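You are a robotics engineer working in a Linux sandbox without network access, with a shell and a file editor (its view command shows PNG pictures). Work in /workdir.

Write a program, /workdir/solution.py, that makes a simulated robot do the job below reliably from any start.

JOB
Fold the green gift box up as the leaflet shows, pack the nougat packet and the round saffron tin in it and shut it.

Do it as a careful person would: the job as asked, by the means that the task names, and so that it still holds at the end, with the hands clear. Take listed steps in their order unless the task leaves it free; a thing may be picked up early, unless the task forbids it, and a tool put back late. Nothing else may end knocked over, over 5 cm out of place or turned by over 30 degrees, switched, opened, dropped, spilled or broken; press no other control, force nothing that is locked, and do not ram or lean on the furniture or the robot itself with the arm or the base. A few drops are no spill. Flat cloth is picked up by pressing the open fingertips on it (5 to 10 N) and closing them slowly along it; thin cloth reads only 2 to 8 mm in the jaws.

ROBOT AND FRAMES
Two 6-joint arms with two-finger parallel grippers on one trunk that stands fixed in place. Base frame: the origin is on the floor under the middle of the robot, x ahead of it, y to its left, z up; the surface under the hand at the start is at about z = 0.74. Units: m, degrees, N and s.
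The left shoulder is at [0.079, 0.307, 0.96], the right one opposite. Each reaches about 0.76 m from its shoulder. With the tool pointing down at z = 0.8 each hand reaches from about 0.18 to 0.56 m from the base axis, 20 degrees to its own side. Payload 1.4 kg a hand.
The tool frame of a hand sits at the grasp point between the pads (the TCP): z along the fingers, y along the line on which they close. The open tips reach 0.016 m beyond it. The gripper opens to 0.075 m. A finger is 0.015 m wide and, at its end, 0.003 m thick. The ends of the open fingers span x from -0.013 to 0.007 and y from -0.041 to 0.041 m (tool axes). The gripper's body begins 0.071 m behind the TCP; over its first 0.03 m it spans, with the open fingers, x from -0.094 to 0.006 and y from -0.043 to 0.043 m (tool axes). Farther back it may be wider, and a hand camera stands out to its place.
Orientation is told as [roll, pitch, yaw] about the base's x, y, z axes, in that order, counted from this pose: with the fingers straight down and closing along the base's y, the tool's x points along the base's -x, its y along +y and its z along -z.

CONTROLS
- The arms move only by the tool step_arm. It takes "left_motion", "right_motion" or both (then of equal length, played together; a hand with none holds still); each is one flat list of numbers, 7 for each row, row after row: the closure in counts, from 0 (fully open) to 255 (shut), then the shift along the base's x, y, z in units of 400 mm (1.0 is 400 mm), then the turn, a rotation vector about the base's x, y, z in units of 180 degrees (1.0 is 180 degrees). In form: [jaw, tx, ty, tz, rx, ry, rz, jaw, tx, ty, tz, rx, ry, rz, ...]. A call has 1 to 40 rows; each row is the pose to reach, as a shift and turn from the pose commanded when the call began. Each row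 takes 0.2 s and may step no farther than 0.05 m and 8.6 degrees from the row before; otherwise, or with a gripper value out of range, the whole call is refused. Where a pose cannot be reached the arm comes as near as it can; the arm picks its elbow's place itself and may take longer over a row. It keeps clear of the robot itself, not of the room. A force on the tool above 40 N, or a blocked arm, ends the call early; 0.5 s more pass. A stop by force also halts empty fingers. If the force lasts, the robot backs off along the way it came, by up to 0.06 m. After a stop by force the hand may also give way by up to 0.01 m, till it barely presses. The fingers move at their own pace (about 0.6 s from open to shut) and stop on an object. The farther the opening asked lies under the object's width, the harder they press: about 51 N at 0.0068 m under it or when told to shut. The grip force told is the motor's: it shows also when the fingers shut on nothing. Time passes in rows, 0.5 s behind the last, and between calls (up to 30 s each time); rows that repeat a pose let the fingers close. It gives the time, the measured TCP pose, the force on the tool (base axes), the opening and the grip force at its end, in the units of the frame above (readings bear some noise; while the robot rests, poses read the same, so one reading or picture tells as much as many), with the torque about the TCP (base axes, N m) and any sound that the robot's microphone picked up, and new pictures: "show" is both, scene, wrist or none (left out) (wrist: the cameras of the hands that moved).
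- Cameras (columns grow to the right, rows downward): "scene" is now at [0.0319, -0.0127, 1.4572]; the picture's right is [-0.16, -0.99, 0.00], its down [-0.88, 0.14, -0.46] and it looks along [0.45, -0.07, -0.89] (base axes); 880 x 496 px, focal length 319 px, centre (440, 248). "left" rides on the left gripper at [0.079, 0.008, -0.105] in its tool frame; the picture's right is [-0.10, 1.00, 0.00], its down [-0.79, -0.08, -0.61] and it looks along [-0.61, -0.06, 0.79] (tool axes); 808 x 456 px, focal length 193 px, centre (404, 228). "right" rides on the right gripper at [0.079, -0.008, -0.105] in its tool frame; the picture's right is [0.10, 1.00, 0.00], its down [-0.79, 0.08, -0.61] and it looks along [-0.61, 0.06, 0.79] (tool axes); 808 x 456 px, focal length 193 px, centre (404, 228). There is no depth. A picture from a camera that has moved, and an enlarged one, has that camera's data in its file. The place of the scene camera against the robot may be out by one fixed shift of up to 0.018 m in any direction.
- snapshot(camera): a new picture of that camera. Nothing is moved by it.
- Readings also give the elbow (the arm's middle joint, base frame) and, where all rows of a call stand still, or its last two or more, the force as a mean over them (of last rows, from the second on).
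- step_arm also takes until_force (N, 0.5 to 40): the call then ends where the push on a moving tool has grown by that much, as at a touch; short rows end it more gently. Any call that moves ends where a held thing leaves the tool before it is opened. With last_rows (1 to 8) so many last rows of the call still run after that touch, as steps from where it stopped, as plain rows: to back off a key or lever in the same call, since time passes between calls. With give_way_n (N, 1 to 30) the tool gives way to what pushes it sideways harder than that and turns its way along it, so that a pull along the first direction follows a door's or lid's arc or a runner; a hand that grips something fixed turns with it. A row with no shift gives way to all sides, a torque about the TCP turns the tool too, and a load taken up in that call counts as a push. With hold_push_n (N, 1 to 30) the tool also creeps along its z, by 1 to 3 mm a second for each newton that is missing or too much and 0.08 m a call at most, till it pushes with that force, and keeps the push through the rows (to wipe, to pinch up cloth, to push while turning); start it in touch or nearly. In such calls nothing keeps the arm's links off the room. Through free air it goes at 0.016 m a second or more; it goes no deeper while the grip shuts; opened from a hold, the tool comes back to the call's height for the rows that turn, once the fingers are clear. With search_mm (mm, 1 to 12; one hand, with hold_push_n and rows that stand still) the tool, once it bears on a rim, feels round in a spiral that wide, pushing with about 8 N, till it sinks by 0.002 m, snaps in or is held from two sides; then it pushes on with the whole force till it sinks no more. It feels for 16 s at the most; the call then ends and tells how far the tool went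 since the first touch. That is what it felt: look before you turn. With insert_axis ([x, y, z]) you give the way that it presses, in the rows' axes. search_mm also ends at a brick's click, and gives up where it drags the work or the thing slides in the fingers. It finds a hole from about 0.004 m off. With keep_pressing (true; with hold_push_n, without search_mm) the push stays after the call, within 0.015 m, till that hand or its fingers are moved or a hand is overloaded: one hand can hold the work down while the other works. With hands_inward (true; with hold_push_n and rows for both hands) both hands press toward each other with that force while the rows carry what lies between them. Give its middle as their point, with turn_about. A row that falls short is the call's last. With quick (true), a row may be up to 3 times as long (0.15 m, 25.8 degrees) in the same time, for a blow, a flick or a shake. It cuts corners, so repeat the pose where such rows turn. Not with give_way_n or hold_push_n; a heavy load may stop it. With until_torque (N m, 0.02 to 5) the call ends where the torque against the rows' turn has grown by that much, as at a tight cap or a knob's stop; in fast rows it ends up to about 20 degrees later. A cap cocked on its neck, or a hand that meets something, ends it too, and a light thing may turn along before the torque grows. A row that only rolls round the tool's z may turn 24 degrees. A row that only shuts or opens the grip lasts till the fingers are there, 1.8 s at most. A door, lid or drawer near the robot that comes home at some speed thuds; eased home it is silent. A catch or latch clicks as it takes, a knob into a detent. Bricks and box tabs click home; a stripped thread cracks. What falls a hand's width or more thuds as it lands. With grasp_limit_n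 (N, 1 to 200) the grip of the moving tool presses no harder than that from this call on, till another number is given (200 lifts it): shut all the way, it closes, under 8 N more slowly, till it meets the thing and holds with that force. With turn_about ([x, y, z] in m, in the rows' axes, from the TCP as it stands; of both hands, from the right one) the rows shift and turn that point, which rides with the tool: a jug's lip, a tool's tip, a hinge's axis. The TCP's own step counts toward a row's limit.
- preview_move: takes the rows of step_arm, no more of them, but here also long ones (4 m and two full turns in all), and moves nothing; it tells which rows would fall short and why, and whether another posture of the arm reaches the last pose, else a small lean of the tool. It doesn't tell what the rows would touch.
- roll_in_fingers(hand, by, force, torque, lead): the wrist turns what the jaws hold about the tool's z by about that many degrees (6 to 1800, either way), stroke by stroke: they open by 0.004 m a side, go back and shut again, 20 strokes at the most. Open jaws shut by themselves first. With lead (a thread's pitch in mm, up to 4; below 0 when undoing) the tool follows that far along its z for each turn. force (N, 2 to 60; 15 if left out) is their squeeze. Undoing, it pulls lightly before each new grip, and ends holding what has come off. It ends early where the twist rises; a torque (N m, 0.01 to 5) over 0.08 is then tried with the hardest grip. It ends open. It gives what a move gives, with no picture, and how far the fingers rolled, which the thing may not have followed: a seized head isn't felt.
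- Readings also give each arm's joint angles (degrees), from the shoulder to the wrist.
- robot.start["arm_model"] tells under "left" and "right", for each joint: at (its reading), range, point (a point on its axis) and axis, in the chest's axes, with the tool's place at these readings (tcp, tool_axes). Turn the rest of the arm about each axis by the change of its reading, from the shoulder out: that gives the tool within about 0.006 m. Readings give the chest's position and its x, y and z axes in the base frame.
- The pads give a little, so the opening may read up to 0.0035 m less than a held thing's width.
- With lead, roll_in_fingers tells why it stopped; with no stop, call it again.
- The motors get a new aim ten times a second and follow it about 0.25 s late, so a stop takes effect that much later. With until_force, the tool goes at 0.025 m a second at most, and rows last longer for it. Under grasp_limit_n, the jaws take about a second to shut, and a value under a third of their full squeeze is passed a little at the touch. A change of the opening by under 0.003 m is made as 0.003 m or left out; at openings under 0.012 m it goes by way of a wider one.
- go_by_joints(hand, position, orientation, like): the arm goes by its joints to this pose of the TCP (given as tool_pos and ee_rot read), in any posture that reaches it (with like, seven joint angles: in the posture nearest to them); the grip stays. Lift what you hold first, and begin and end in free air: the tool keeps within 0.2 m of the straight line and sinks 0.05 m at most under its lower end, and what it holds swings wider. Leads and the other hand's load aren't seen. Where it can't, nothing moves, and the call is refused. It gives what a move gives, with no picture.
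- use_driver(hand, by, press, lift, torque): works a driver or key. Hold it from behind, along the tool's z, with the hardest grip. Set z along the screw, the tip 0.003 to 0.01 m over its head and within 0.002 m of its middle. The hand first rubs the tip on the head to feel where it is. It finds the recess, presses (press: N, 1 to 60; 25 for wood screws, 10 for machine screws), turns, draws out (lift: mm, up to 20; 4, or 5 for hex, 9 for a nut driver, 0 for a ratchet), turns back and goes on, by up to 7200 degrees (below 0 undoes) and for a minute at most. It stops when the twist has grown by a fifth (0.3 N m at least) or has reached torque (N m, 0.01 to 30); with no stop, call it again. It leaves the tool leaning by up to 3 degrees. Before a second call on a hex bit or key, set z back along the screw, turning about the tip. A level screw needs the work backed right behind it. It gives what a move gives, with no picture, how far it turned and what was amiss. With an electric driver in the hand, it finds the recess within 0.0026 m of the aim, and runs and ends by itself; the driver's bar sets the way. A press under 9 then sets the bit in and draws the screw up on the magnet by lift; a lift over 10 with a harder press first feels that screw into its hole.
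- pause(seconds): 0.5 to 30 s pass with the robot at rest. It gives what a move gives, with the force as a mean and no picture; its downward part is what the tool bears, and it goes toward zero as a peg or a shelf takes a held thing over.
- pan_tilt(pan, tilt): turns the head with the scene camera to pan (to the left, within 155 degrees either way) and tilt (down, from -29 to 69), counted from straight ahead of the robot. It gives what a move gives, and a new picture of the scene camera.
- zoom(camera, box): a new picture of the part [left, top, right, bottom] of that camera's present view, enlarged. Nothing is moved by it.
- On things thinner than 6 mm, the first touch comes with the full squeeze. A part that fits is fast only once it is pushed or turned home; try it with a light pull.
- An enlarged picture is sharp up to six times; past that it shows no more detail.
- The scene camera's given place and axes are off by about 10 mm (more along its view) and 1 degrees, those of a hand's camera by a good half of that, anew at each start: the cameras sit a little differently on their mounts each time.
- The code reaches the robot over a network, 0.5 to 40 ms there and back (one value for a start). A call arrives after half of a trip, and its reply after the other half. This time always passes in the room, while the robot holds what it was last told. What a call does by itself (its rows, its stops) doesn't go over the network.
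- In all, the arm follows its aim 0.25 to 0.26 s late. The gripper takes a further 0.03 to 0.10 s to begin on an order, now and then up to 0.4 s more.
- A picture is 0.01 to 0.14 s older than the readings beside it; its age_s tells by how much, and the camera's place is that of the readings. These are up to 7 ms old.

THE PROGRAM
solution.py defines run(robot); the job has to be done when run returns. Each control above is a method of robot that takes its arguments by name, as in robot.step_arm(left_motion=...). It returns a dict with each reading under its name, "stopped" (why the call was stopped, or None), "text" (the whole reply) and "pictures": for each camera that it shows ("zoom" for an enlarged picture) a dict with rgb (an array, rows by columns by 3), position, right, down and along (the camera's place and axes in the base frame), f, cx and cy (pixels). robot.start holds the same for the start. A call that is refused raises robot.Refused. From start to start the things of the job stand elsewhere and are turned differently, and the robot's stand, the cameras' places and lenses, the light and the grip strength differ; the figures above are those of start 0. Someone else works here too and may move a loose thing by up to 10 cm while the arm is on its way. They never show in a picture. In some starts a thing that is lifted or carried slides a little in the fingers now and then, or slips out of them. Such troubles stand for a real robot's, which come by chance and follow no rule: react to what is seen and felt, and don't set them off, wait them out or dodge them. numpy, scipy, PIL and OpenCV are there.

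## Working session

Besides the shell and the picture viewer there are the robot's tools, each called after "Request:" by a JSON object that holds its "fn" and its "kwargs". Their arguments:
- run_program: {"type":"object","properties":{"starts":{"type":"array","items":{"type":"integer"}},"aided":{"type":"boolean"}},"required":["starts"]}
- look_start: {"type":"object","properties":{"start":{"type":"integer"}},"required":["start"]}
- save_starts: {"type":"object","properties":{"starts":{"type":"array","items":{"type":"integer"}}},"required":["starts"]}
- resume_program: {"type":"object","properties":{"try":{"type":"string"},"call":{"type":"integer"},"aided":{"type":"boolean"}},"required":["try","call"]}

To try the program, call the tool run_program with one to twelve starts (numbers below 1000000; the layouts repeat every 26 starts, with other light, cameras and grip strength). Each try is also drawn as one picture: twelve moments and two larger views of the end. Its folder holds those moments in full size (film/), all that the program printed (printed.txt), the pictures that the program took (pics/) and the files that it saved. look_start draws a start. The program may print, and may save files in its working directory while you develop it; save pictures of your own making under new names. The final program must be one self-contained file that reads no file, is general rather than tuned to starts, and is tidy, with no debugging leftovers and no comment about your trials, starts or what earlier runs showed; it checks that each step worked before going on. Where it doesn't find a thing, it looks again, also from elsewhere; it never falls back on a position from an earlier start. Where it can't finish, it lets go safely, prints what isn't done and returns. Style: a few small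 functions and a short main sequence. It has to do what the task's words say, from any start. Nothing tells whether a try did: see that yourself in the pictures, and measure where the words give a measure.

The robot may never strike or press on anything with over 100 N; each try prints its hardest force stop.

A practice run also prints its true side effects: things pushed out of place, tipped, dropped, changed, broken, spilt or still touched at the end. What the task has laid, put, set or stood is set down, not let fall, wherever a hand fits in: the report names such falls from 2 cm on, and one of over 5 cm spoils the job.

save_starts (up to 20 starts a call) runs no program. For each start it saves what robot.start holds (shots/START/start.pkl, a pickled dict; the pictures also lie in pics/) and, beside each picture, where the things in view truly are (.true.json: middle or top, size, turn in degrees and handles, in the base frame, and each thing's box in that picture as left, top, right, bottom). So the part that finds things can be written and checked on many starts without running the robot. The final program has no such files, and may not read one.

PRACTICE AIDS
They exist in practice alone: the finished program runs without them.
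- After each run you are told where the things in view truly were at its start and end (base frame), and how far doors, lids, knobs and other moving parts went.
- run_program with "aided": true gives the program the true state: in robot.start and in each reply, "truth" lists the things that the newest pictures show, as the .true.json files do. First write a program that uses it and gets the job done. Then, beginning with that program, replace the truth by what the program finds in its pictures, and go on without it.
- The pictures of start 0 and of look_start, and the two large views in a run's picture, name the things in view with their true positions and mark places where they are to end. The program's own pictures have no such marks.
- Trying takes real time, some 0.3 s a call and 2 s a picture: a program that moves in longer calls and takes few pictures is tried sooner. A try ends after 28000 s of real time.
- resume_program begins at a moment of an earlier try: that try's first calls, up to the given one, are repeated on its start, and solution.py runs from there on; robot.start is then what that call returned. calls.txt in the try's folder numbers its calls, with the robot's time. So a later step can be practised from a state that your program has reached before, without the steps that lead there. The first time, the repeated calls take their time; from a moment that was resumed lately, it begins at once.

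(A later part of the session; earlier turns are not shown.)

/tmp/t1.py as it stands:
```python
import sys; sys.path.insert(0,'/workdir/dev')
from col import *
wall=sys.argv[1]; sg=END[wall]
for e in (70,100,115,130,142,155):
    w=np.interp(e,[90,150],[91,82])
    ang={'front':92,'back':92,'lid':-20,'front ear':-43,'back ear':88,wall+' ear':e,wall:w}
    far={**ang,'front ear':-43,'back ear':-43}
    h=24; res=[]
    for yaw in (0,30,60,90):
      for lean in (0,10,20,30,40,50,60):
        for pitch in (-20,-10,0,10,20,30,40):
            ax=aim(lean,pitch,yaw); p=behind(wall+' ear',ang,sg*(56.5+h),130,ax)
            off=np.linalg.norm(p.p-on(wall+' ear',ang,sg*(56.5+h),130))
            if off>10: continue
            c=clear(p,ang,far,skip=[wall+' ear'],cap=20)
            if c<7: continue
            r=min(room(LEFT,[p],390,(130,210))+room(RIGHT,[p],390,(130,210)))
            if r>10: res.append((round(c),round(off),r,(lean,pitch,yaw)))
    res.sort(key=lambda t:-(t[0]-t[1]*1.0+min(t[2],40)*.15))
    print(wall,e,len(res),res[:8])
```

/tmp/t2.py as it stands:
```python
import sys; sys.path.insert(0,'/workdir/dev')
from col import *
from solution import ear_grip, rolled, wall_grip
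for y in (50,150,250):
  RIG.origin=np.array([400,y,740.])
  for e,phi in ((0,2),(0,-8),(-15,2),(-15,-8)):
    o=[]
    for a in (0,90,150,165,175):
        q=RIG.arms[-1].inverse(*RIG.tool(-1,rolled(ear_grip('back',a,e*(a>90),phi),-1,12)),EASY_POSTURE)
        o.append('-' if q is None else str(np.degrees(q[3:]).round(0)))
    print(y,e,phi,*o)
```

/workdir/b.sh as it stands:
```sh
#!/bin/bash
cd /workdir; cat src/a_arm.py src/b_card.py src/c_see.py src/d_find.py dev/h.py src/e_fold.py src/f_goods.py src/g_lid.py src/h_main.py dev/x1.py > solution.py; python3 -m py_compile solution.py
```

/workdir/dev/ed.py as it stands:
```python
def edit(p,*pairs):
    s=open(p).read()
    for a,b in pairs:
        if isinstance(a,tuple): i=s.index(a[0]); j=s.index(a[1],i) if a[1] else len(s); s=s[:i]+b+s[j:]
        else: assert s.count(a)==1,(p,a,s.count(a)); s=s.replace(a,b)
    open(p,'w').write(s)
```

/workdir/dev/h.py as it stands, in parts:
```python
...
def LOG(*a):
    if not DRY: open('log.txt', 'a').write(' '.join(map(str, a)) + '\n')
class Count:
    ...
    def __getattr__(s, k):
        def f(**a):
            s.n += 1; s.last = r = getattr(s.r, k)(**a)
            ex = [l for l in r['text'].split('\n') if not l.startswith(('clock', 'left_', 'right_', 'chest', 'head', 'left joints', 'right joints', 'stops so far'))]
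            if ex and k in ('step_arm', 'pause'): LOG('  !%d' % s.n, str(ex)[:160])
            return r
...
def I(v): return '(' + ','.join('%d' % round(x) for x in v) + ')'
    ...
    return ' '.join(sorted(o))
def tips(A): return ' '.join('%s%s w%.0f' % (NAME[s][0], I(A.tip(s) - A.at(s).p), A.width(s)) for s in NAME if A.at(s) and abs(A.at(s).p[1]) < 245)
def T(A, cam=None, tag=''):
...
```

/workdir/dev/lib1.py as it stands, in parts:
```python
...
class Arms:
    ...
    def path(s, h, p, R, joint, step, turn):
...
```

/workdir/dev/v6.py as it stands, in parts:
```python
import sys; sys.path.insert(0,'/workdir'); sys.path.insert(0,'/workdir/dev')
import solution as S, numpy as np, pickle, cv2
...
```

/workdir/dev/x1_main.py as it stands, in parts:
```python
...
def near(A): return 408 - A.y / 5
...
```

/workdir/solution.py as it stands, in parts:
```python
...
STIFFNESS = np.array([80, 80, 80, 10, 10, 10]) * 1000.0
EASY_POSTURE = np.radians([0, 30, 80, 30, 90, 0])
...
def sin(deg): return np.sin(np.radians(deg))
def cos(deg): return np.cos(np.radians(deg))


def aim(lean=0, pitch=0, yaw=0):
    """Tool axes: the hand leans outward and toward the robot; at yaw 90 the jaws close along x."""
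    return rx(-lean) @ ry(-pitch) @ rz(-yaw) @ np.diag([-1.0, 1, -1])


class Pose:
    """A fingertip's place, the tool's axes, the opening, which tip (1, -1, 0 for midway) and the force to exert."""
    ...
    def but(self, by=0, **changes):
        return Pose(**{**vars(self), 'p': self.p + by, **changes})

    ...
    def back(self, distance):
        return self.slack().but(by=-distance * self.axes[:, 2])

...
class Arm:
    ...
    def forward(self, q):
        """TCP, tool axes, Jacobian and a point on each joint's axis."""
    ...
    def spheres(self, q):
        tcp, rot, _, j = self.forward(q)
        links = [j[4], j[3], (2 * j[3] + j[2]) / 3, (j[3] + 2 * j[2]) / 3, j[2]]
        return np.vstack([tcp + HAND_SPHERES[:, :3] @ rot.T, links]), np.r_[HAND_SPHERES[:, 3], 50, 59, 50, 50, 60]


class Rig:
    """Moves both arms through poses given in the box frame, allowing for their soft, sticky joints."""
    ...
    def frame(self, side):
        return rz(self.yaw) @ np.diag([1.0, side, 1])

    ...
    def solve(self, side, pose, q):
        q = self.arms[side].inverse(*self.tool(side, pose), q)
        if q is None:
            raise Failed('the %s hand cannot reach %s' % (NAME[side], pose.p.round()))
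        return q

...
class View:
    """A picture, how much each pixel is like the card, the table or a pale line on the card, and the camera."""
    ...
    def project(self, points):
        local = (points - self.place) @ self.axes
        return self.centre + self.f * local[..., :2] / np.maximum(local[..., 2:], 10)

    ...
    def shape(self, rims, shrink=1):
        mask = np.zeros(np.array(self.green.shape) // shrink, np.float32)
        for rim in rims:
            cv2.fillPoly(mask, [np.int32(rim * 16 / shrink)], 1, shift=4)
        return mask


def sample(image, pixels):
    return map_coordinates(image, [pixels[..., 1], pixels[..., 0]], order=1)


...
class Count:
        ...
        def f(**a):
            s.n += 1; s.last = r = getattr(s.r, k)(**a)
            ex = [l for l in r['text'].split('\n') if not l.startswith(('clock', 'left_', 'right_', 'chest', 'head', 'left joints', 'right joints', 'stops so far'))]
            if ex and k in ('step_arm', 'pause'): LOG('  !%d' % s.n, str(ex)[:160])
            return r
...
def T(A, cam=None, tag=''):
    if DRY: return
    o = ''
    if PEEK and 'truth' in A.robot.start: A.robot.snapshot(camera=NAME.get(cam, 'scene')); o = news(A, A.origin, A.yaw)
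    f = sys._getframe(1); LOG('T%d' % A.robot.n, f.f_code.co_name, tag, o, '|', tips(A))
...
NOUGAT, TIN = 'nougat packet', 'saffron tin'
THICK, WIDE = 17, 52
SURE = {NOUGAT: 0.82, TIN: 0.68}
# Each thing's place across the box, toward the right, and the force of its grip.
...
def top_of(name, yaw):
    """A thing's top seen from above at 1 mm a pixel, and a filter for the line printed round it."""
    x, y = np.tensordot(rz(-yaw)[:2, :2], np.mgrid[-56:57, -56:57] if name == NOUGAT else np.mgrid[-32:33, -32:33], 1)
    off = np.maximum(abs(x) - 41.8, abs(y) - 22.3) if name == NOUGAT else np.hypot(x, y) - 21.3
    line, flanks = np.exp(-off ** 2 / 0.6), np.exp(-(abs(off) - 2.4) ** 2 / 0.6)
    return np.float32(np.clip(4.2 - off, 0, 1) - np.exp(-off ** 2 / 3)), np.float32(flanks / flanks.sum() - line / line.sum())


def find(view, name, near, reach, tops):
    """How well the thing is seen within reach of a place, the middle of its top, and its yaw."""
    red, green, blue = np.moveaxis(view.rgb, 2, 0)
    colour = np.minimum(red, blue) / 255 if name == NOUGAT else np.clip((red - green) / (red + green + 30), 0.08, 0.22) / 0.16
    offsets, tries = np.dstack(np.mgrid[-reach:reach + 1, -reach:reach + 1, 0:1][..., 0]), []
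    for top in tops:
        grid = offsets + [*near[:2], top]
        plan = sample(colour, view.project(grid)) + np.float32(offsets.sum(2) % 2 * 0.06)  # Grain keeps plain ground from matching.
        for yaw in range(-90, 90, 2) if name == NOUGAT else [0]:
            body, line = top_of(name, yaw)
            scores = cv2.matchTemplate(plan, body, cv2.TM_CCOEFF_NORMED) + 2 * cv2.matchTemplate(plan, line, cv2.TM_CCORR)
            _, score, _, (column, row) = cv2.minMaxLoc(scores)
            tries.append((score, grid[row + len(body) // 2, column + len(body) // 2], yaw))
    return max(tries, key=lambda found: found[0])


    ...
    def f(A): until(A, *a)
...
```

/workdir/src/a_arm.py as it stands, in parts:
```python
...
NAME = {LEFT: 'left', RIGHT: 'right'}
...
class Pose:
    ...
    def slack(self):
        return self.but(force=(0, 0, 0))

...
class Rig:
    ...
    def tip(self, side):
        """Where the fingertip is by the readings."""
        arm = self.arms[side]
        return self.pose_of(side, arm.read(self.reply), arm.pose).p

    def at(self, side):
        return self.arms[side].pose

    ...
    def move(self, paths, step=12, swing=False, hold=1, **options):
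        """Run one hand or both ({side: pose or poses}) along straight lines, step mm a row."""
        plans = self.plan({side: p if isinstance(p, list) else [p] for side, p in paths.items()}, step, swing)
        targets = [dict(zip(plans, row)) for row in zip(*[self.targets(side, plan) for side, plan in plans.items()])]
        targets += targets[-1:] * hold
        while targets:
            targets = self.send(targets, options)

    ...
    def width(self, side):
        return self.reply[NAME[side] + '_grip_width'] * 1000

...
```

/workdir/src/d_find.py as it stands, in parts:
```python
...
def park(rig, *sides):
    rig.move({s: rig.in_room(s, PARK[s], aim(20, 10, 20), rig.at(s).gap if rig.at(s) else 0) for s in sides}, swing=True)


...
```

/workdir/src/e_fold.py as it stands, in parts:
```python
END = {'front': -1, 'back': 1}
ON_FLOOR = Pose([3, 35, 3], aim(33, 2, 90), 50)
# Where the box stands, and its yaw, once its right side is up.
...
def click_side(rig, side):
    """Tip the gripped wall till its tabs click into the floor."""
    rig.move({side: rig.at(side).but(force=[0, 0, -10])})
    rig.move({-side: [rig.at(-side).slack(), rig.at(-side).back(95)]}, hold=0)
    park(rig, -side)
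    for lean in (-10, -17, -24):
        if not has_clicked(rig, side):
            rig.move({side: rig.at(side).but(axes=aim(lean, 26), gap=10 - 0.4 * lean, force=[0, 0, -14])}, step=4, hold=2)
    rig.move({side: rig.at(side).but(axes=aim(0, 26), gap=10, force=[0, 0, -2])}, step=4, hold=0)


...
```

View /tmp/a.png

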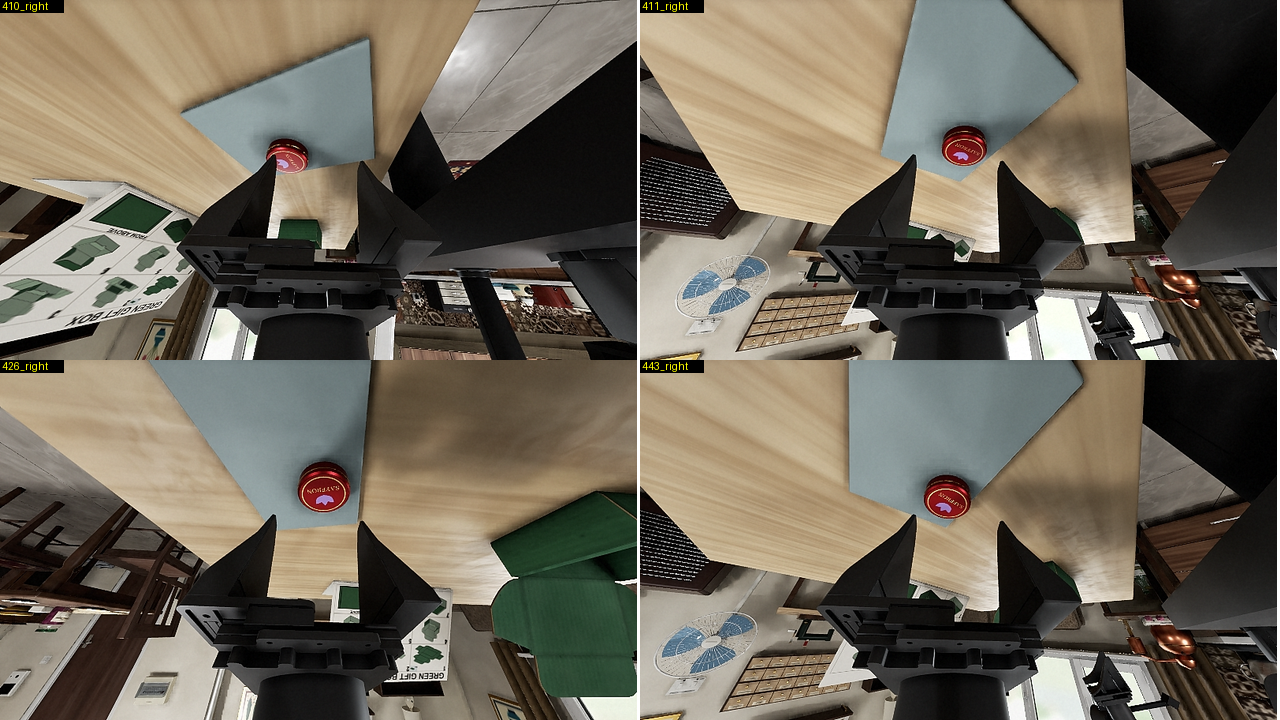

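```bash
cd /workdir; cat runs/121_start0/pics/426_right.json | cut -c1-600; ls runs/121_start0/pics | grep true | head -3; cat dev/t1.py dev/t2.py | head -30; grep -l "^S[0-9]* saf" runs/*/log.txt | tr '\n' ' '
```

```text
{"position": [0.2417, -0.3144, 0.8803], "right": [-0.1266, 0.992, -0.0007], "down": [0.5076, 0.0655, 0.8591], "along": [0.8523, 0.1084, -0.5118], "f": 193.3, "cx": 404.0, "cy": 228.0, "age_s": 0.11}
from scan import *
S.slide=lambda *a,**k:None; S.draw_to=lambda *a,**k:None
def rec(f,**k):
    r=Rec(); r.y=130; r.poses.update(k.get('poses',{})); f(r); return r.rows
HL=Pose([4,42,3],aim(36,2,90),52,force=[0,0,-16])
for f,k in ((front_ear,{}),(front,dict(poses={LEFT:Pose([0,55,23],aim(25,2,90),60)})),(back_ear,{}),(back,{}),(ears,{}),(right,dict(poses={LEFT:HL}))):
    table(f.__name__,rec(f,**k),xs=(370,385,400,415),yaws=(-4,0,4))
for f in (left,): table(f.__name__,rec(f),xs=(370,385,400,415),ys=(50,75,100),yaws=(-4,0,4))
def lid(A): fold_wings(A); fold_tuck(A); shut_lid(A)
table('lid',rec(lid),xs=(370,385,400,415),ys=(50,75,100),yaws=(-4,0,4))
from scan import *
HL=Pose([4,42,3],aim(36,2,90),52,force=[0,0,-16])
for lean,pf in ((0,8),(8,8),(8,14),(0,16)):
    def ear_top(wall, angle):
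        pitch = {'front': pf, 'back': 32}[wall] + END[wall] * (angle - 85)
        return Pose(on(wall + ' ear', {wall: angle, wall + ' ear': 88}, END[wall] * 84, 122), aim(lean, pitch), 3, grip=True)
    S.ear_top=ear_top
    for w in ('front','back'):
        table('%s %d %d'%(w,lean,pf),record(lambda A:square(A,RIGHT,w),l=HL),xs=(365,375,385),yaws=(2,))
table('roll',record(lambda A:(roll_side(A,RIGHT),click_side(A,RIGHT)),l=HL),xs=(365,375,385),yaws=(-2,2))
runs/111_start0/log.txt runs/111_start15/log.txt runs/111_start4/log.txt runs/111_start8/log.txt runs/112_start0/log.txt runs/112_start15/log.txt runs/112_start23/log.txt runs/112_start4/log.txt runs/115_start0/log.txt runs/115_start15/log.txt runs/115_start23/log.txt runs/115_start8/log.txt runs/117_start0/log.txt runs/117_start15/log.txt runs/117_start23/log.txt runs/117_start8/log.txt runs/120_start0/log.txt runs/120_start15/log.txt runs/120_start23/log.txt runs/120_start8/log.txt runs/121_start0/log.txt runs/121_start15/log.txt runs/121_start23/log.txt runs/121_start8/log.txt 
```

```bash
cd /workdir; cat > dev/v7.py <<'E'
import sys,json,glob,os; sys.path.insert(0,'/workdir')
import solution as S, numpy as np, cv2
def load(f):
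    j=json.load(open(f.replace('.png','.json'))); j['rgb']=cv2.imread(f)[...,::-1]; return S.View(j)
if __name__=='__main__':
    ims=[]
    for n,c in ((410,(346,-305)),(411,(346,-305)),(426,(353,-296)),(443,(363,-285))):
        v=load('runs/121_start0/pics/%d_right.png'%n); r=S.find(v,S.TIN,np.array(c),70,[757,765]); print(n,r, v.place)
        g=np.dstack(np.mgrid[-70:71,-70:71,0:1][...,0])+[*c,765]; px=v.project(g)
        im=np.dstack([S.sample(v.rgb[...,k],px) for k in (2,1,0)]); red,green,_=np.moveaxis(v.rgb,2,0)
        col=S.sample(np.clip((red-green)/(red+green+30),0.08,0.22)/0.16,px)
        both=cv2.resize(np.vstack([im,np.dstack([col*170]*3)]),None,fx=2,fy=2).astype(np.uint8)
        cv2.circle(both,(int(2*(r[1][1]-c[1]+70)),int(2*(r[1][0]-c[0]+70))),52,(0,255,0),1); ims.append(both)
    cv2.imwrite('/tmp/a.png',np.hstack(ims))
E
python3 dev/v7.py
```

```text
410 (0.7445512413978577, array([ 341, -328,  765]), 0) [ 291.9 -461.9  879. ]
411 (0.7716356515884399, array([ 331, -322,  765]), 0) [ 252.1 -410.4  880.4]
426 (1.0026750564575195, array([ 348, -296,  765]), 0) [ 241.7 -314.4  880.3]
443 (0.8368300199508667, array([ 361, -287,  765]), 0) [ 263.7 -371.2  882.1]
```

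View /tmp/a.png

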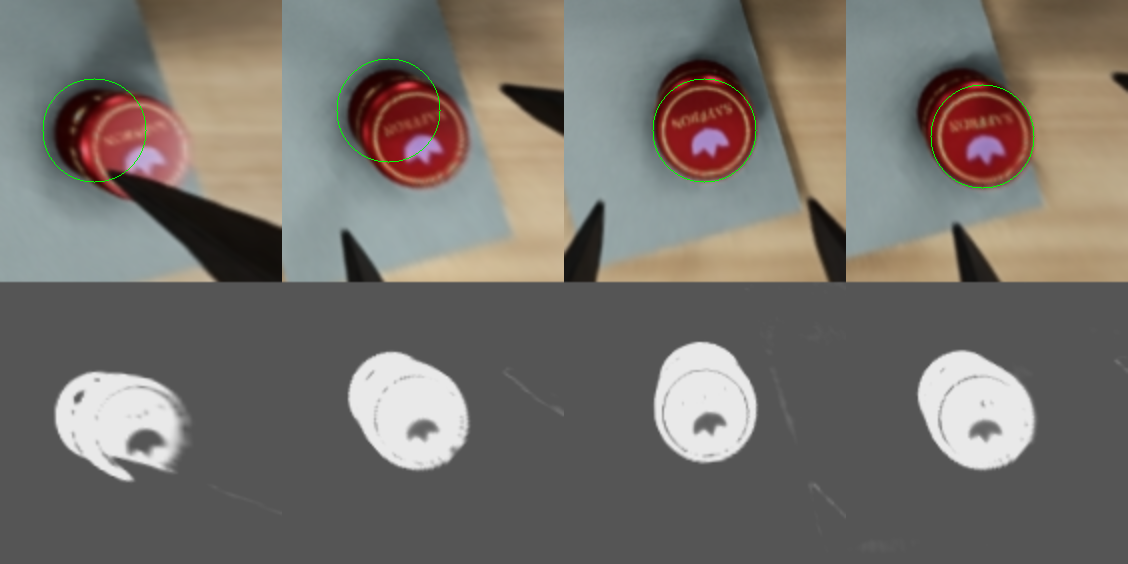

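```bash
cd /workdir; python3 - <<'E'
import sys; sys.path.insert(0,'dev'); from ed import edit
edit('src/f_goods.py',
(("    colour = np.minimum(red, blue)","            _, score, _"),'''    shade = np.minimum(red, blue) / 255 if name == NOUGAT else (red - green) / (red + green + 30) * 2
    offsets, tries = np.dstack(np.mgrid[-reach:reach + 1, -reach:reach + 1, 0:1][..., 0]), []
    grain = np.float32(offsets.sum(2) % 2 * GRAIN[name])  # This keeps plain ground from matching.
    for top in tops:
        grid = offsets + [*near[:2], top]
        plan = sample(shade, view.project(grid))
        blob = (plan if name == NOUGAT else np.clip(plan, 0.16, 0.44) * 3) + grain
        for yaw in range(-90, 90, 2) if name == NOUGAT else [0]:
            body, line = top_of(name, yaw)
            scores = cv2.matchTemplate(blob, body, cv2.TM_CCOEFF_NORMED) + 2 * cv2.matchTemplate(plan, line, cv2.TM_CCORR)
'''.replace('GRAIN[name]','0.06')))
E
./b.sh; cat > dev/v8.py <<'E'
import sys,json,glob,os; sys.path.insert(0,'/workdir'); sys.path.insert(0,'/workdir/dev')
import solution as S, numpy as np, cv2
from v7 import load
def two(v,c,reach,tops):
    r=S.find(v,S.TIN,np.array(c),reach,tops)
    pts=r[1]+np.c_[38*S.cos(np.arange(0,360,10)),38*S.sin(np.arange(0,360,10)),np.zeros(36)]
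    hull=cv2.convexHull(np.int32(np.vstack([v.project(pts),v.project(pts-[0,0,20])])))
    cv2.fillPoly(v.rgb,[hull],(120,130,130)); r2=S.find(v,S.TIN,np.array(c),reach,tops)
    return '%.2f %s / %.2f'%(r[0],r[1].tolist(),r2[0])
for n,c in ((410,(346,-305)),(411,(346,-305)),(426,(353,-296)),(427,(353,-296)),(442,(363,-285)),(443,(363,-285)),(444,(363,-285))):
    print(n,two(load('runs/121_start0/pics/%d_right.png'%n),c,170,[757,765]))
for run in ('121_start0','121_start8','121_start15','121_start23','117_start0','117_start23','115_start8','112_start4'):
    o=[]
    for f in sorted(glob.glob('runs/%s/pics/*_zoom.png'%run)):
        j=json.load(open(f.replace('.png','.json')))
        v=load(f); c=v.project(np.array([440,-160,740.]))
        if np.abs(c-np.array(v.rgb.shape[1::-1])/2).max()<45: o.append(two(v,(440,-160),400,[762]))
    print(run,o[1:])
E
python3 dev/v8.py
```

```text
410 0.84 [349, -307, 765] / 0.28
411 1.36 [344, -308, 765] / 0.14
426 1.71 [348, -296, 765] / 0.08
427 1.52 [352, -299, 765] / 0.13
442 1.60 [357, -283, 765] / 0.14
443 1.53 [361, -287, 765] / 0.14
444 1.55 [357, -284, 765] / 0.17
121_start0 ['0.91 [283, -325, 762] / 0.17', '0.89 [283, -325, 762] / 0.32', '0.88 [284, -325, 762] / 0.34', '0.88 [284, -325, 762] / 0.32', '1.14 [341, -283, 762] / 0.33', '1.21 [351, -271, 762] / 0.34', '1.21 [351, -271, 762] / 0.34']
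121_start8 ['1.14 [408, -263, 762] / 0.58']
121_start15 ['1.22 [613, -282, 762] / 0.45', '1.22 [613, -282, 762] / 0.45', '1.22 [614, -282, 762] / 0.45', '1.22 [614, -282, 762] / 0.44', '1.61 [374, 57, 762] / 0.44']
121_start23 ['1.46 [337, -141, 762] / 0.57']
117_start0 ['0.89 [283, -325, 762] / 0.18']
117_start23 ['1.45 [337, -141, 762] / 0.54', '1.45 [308, -147, 762] / 0.61', '1.47 [308, -147, 762] / 0.63', '1.47 [308, -147, 762] / 0.64', '1.54 [391, 46, 762] / 0.64']
115_start8 ['1.13 [408, -263, 762] / 0.59']
112_start4 ['1.39 [326, -269, 762] / 0.53', '1.33 [326, -269, 762] / 0.51', '1.33 [326, -269, 762] / 0.55', '1.33 [326, -269, 762] / 0.54', '1.33 [326, -269, 762] / 0.55', '1.56 [388, 41, 762] / 0.55']
```

```bash
cd /workdir; sed -i 's/TIN: 0.68}/TIN: 0.75}/' src/f_goods.py; ./b.sh; grep -n "ON_FLOOR\|aim(3[0-9], 2, 90)" /tmp/src_119/e_fold.py | head; cat > dev/t3.py <<'E'
import sys; sys.path.insert(0,'/workdir')
import pickle, solution as S, numpy as np
from solution import *
class R: start=pickle.load(open('/workdir/shots/0/start.pkl','rb'))
A=Rig(R)
def cmd(s,p):
    a=A.arms[s]; q=A.solve(s,p,EASY_POSTURE); return q+a.forward(q)[2][:3].T@A.frame(s)@p.force/STIFFNESS
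def gap(l,r):
    (a,ra),(b,rb)=A.arms[1].spheres(cmd(1,l)),A.arms[-1].spheres(cmd(-1,r))
    d=np.linalg.norm(a[:,None]-b,axis=2)-ra[:,None]-rb; i,j=np.unravel_index(d.argmin(),d.shape); return '%3.0f(%d,%d)'%(d.min(),i,j)
seated = Pose([-6, 85.5, 14], aim(-4, 26), 10, -1)
for box in ((382,130,1.5),(376,156,1.5),(369,196,1.5)):
    A.origin=np.array([*box[:2],740.]); A.yaw=box[2]
    for H in (ON_FLOOR,Pose([3,42,3],aim(36,2,90),50),Pose([3,38,3],aim(38,2,90),50)):
      for fr in ([0,0,-10],[0,2,-2]):
        print(box,H.p[1],fr,*[gap(h,seated.but(force=fr)) for h in [H.but(force=[0,0,-f]) for f in (17,10,5,0)]+[H.back(b) for b in (30,60,95)]])
E
python3 dev/t3.py
```

```text
(382, 130, 1.5) 35.0 [0, 0, -10]  52(3,9)  38(3,9)  28(3,9)  18(3,9)  21(3,9)  33(3,9)  54(3,9)
(382, 130, 1.5) 35.0 [0, 2, -2]  52(10,9)  47(2,2)  41(2,2)  33(3,9)  30(3,9)  36(3,9)  52(3,9)
(382, 130, 1.5) 42.0 [0, 0, -10]  60(3,9)  46(3,9)  37(3,9)  29(3,9)  35(3,9)  49(3,9)  71(3,9)
(382, 130, 1.5) 42.0 [0, 2, -2]  66(10,9)  59(2,2)  51(3,9)  42(3,9)  43(3,9)  51(3,9)  69(3,9)
(382, 130, 1.5) 38.0 [0, 0, -10]  61(3,9)  47(3,9)  37(3,9)  29(3,9)  36(3,9)  50(3,9)  73(3,9)
(382, 130, 1.5) 38.0 [0, 2, -2]  67(3,4)  59(2,2)  51(3,9)  41(3,9)  44(3,9)  53(3,9)  71(3,9)
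(376, 156, 1.5) 35.0 [0, 0, -10]  45(3,9)  32(3,9)  24(3,9)  16(3,9)  19(3,9)  32(3,9)  54(3,9)
(376, 156, 1.5) 35.0 [0, 2, -2]  49(10,9)  45(2,2)  40(3,9)  31(3,9)  28(3,9)  34(3,9)  50(3,9)
(376, 156, 1.5) 42.0 [0, 0, -10]  54(3,9)  42(3,9)  34(3,9)  26(3,9)  33(3,9)  47(3,9)  70(3,9)
(376, 156, 1.5) 42.0 [0, 2, -2]  64(10,9)  57(3,9)  48(3,9)  40(3,9)  41(3,9)  50(3,9)  67(3,9)
(376, 156, 1.5) 38.0 [0, 0, -10]  54(3,9)  42(3,9)  34(3,9)  26(3,9)  34(3,9)  49(3,9)  73(3,9)
(376, 156, 1.5) 38.0 [0, 2, -2]  64(3,4)  58(3,9)  48(3,9)  40(3,9)  42(3,9)  52(3,9)  70(3,9)
(369, 196, 1.5) 35.0 [0, 0, -10]  36(3,9)  25(3,9)  18(3,9)  12(3,9)  17(3,9)  30(3,9)  53(3,9)
(369, 196, 1.5) 35.0 [0, 2, -2]  47(10,9)  43(2,2)  36(3,9)  28(3,9)  26(3,9)  32(3,9)  49(3,9)
(369, 196, 1.5) 42.0 [0, 0, -10]  45(3,9)  35(3,9)  28(3,9)  23(3,9)  31(3,9)  46(3,9)  70(3,9)
(369, 196, 1.5) 42.0 [0, 2, -2]  61(2,2)  52(3,9)  45(3,9)  37(3,9)  39(3,9)  48(3,9)  66(3,9)
(369, 196, 1.5) 38.0 [0, 0, -10]  45(3,9)  35(3,9)  28(3,9)  22(3,9)  32(3,9)  48(3,9)  72(3,9)
(369, 196, 1.5) 38.0 [0, 2, -2]  61(2,2)  52(3,9)  45(3,9)  37(3,9)  40(3,9)  50(3,9)  68(3,9)
```

```bash
cd /workdir; python3 - <<'E'
import sys; sys.path.insert(0,'dev'); from ed import edit
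edit('src/a_arm.py',("""r'out of reach[^(]*\\b%d\\b' % (len(done) - 1)""","""r'out of reach[^(]*\\b%d\\b|would meet[^;]*' % (len(done) - 1)"""))
edit('src/e_fold.py',("ON_FLOOR = Pose([3, 35, 3], aim(33, 2, 90), 50)","ON_FLOOR = Pose([3, 36, 3], aim(35, 2, 90), 50)"),
("""    rig.move({side: rig.at(side).but(force=[0, 0, -10])})
    rig.move({-side: [rig.at(-side).slack(), rig.at(-side).back(95)]}, hold=0)
    park(rig, -side)
""","""    rig.move({side: rig.at(side).but(force=[0, 0, -3])})
    rig.move({-side: [rig.at(-side).slack(), rig.at(-side).back(95)]}, hold=0)
    rig.move({side: rig.at(side).but(force=[0, 0, -10])})
    park(rig, -side)
"""))
edit('dev/h.py',("""'%s%s w%.0f' % (NAME[s][0], I(A.tip(s) - A.at(s).p), A.width(s))""","""'%s%s w%.0f F%.0f' % (NAME[s][0], I(A.tip(s) - A.at(s).p), A.width(s), np.linalg.norm(A.reply[NAME[s] + '_ft_force']))"""),
("""            if ex and k in""","""            for n in ('left', 'right'):
                if k == 'step_arm' and np.linalg.norm(r[n + '_ft_force']) > 33: LOG('  force', s.n, n, I(r[n + '_ft_force']))
            if ex and k in"""))
E
./b.sh; CHK=0 python3 dev/dry.py 345,130 345,195 2>&1 | cut -c1-150
```

```text
[345.0, 130.0, 740.0]
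Traceback (most recent call last):
  File "/workdir/dev/dry.py", line 54, in <module>
    with contextlib.redirect_stdout(io.StringIO()): S.run(Fake(b))
                                                    ~~~~~^^^^^^^^^
  File "/workdir/solution.py", line 1362, in run
    if DRY: return stages(robot, ALL)
                   ~~~~~~^^^^^^^^^^^^
  File "/workdir/solution.py", line 669, in stages
    try: f(A)
         ~^^^
  File "/workdir/solution.py", line 1355, in f
    def f(A): until(A, *a)
              ~~~~~^^^^^^^
  File "/workdir/solution.py", line 1350, in until
    if done(rig, *args):
       ~~~~^^^^^^^^^^^^
  File "/workdir/solution.py", line 859, in is_bent
    return wall_angle(rig, wall) > 7
           ~~~~~~~~~~^^^^^^^^^^^
  File "/workdir/solution.py", line 852, in wall_angle
    (_, origin, yaw), rig.folds = max(((fit_box(rig.view, rig.origin, rig.yaw, g), g) for g in guesses), key=lambda fit: fit[0][0])
                                  ~~~^^^^^^^^^^^^^^^^^^^^^^^^^^^^^^^^^^^^^^^^^^^^^^^^^^^^^^^^^^^^^^^^^^^^^^^^^^^^^^^^^^^^^^^^^^^^^^
  File "/workdir/solution.py", line 852, in <genexpr>
    (_, origin, yaw), rig.folds = max(((fit_box(rig.view, rig.origin, rig.yaw, g), g) for g in guesses), key=lambda fit: fit[0][0])
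                                        ~~~~~~~^^^^^^^^^^^^^^^^^^^^^^^^^^^^^^^^^^
  File "/workdir/solution.py", line 456, in fit_box
    x, count = fit_edges(view, lambda x: view.rims(*state(x)), np.r_[10, 10, 4, [6] * len(loose)], (24, 16, 10, 6, 4, 2))
               ~~~~~~~~~^^^^^^^^^^^^^^^^^^^^^^^^^^^^^^^^^^^^^^^^^^^^^^^^^^^^^^^^^^^^^^^^^^^^^^^^^^^^^^^^^^^^^^^^^^^^^^^^^
  File "/workdir/solution.py", line 424, in fit_edges
    rims = rims_for(x * spread)
  File "/workdir/solution.py", line 456, in <lambda>
    x, count = fit_edges(view, lambda x: view.rims(*state(x)), np.r_[10, 10, 4, [6] * len(loose)], (24, 16, 10, 6, 4, 2))
                                         ^^^^^^^^^
AttributeError: 'NoneType' object has no attribute 'rims'
```

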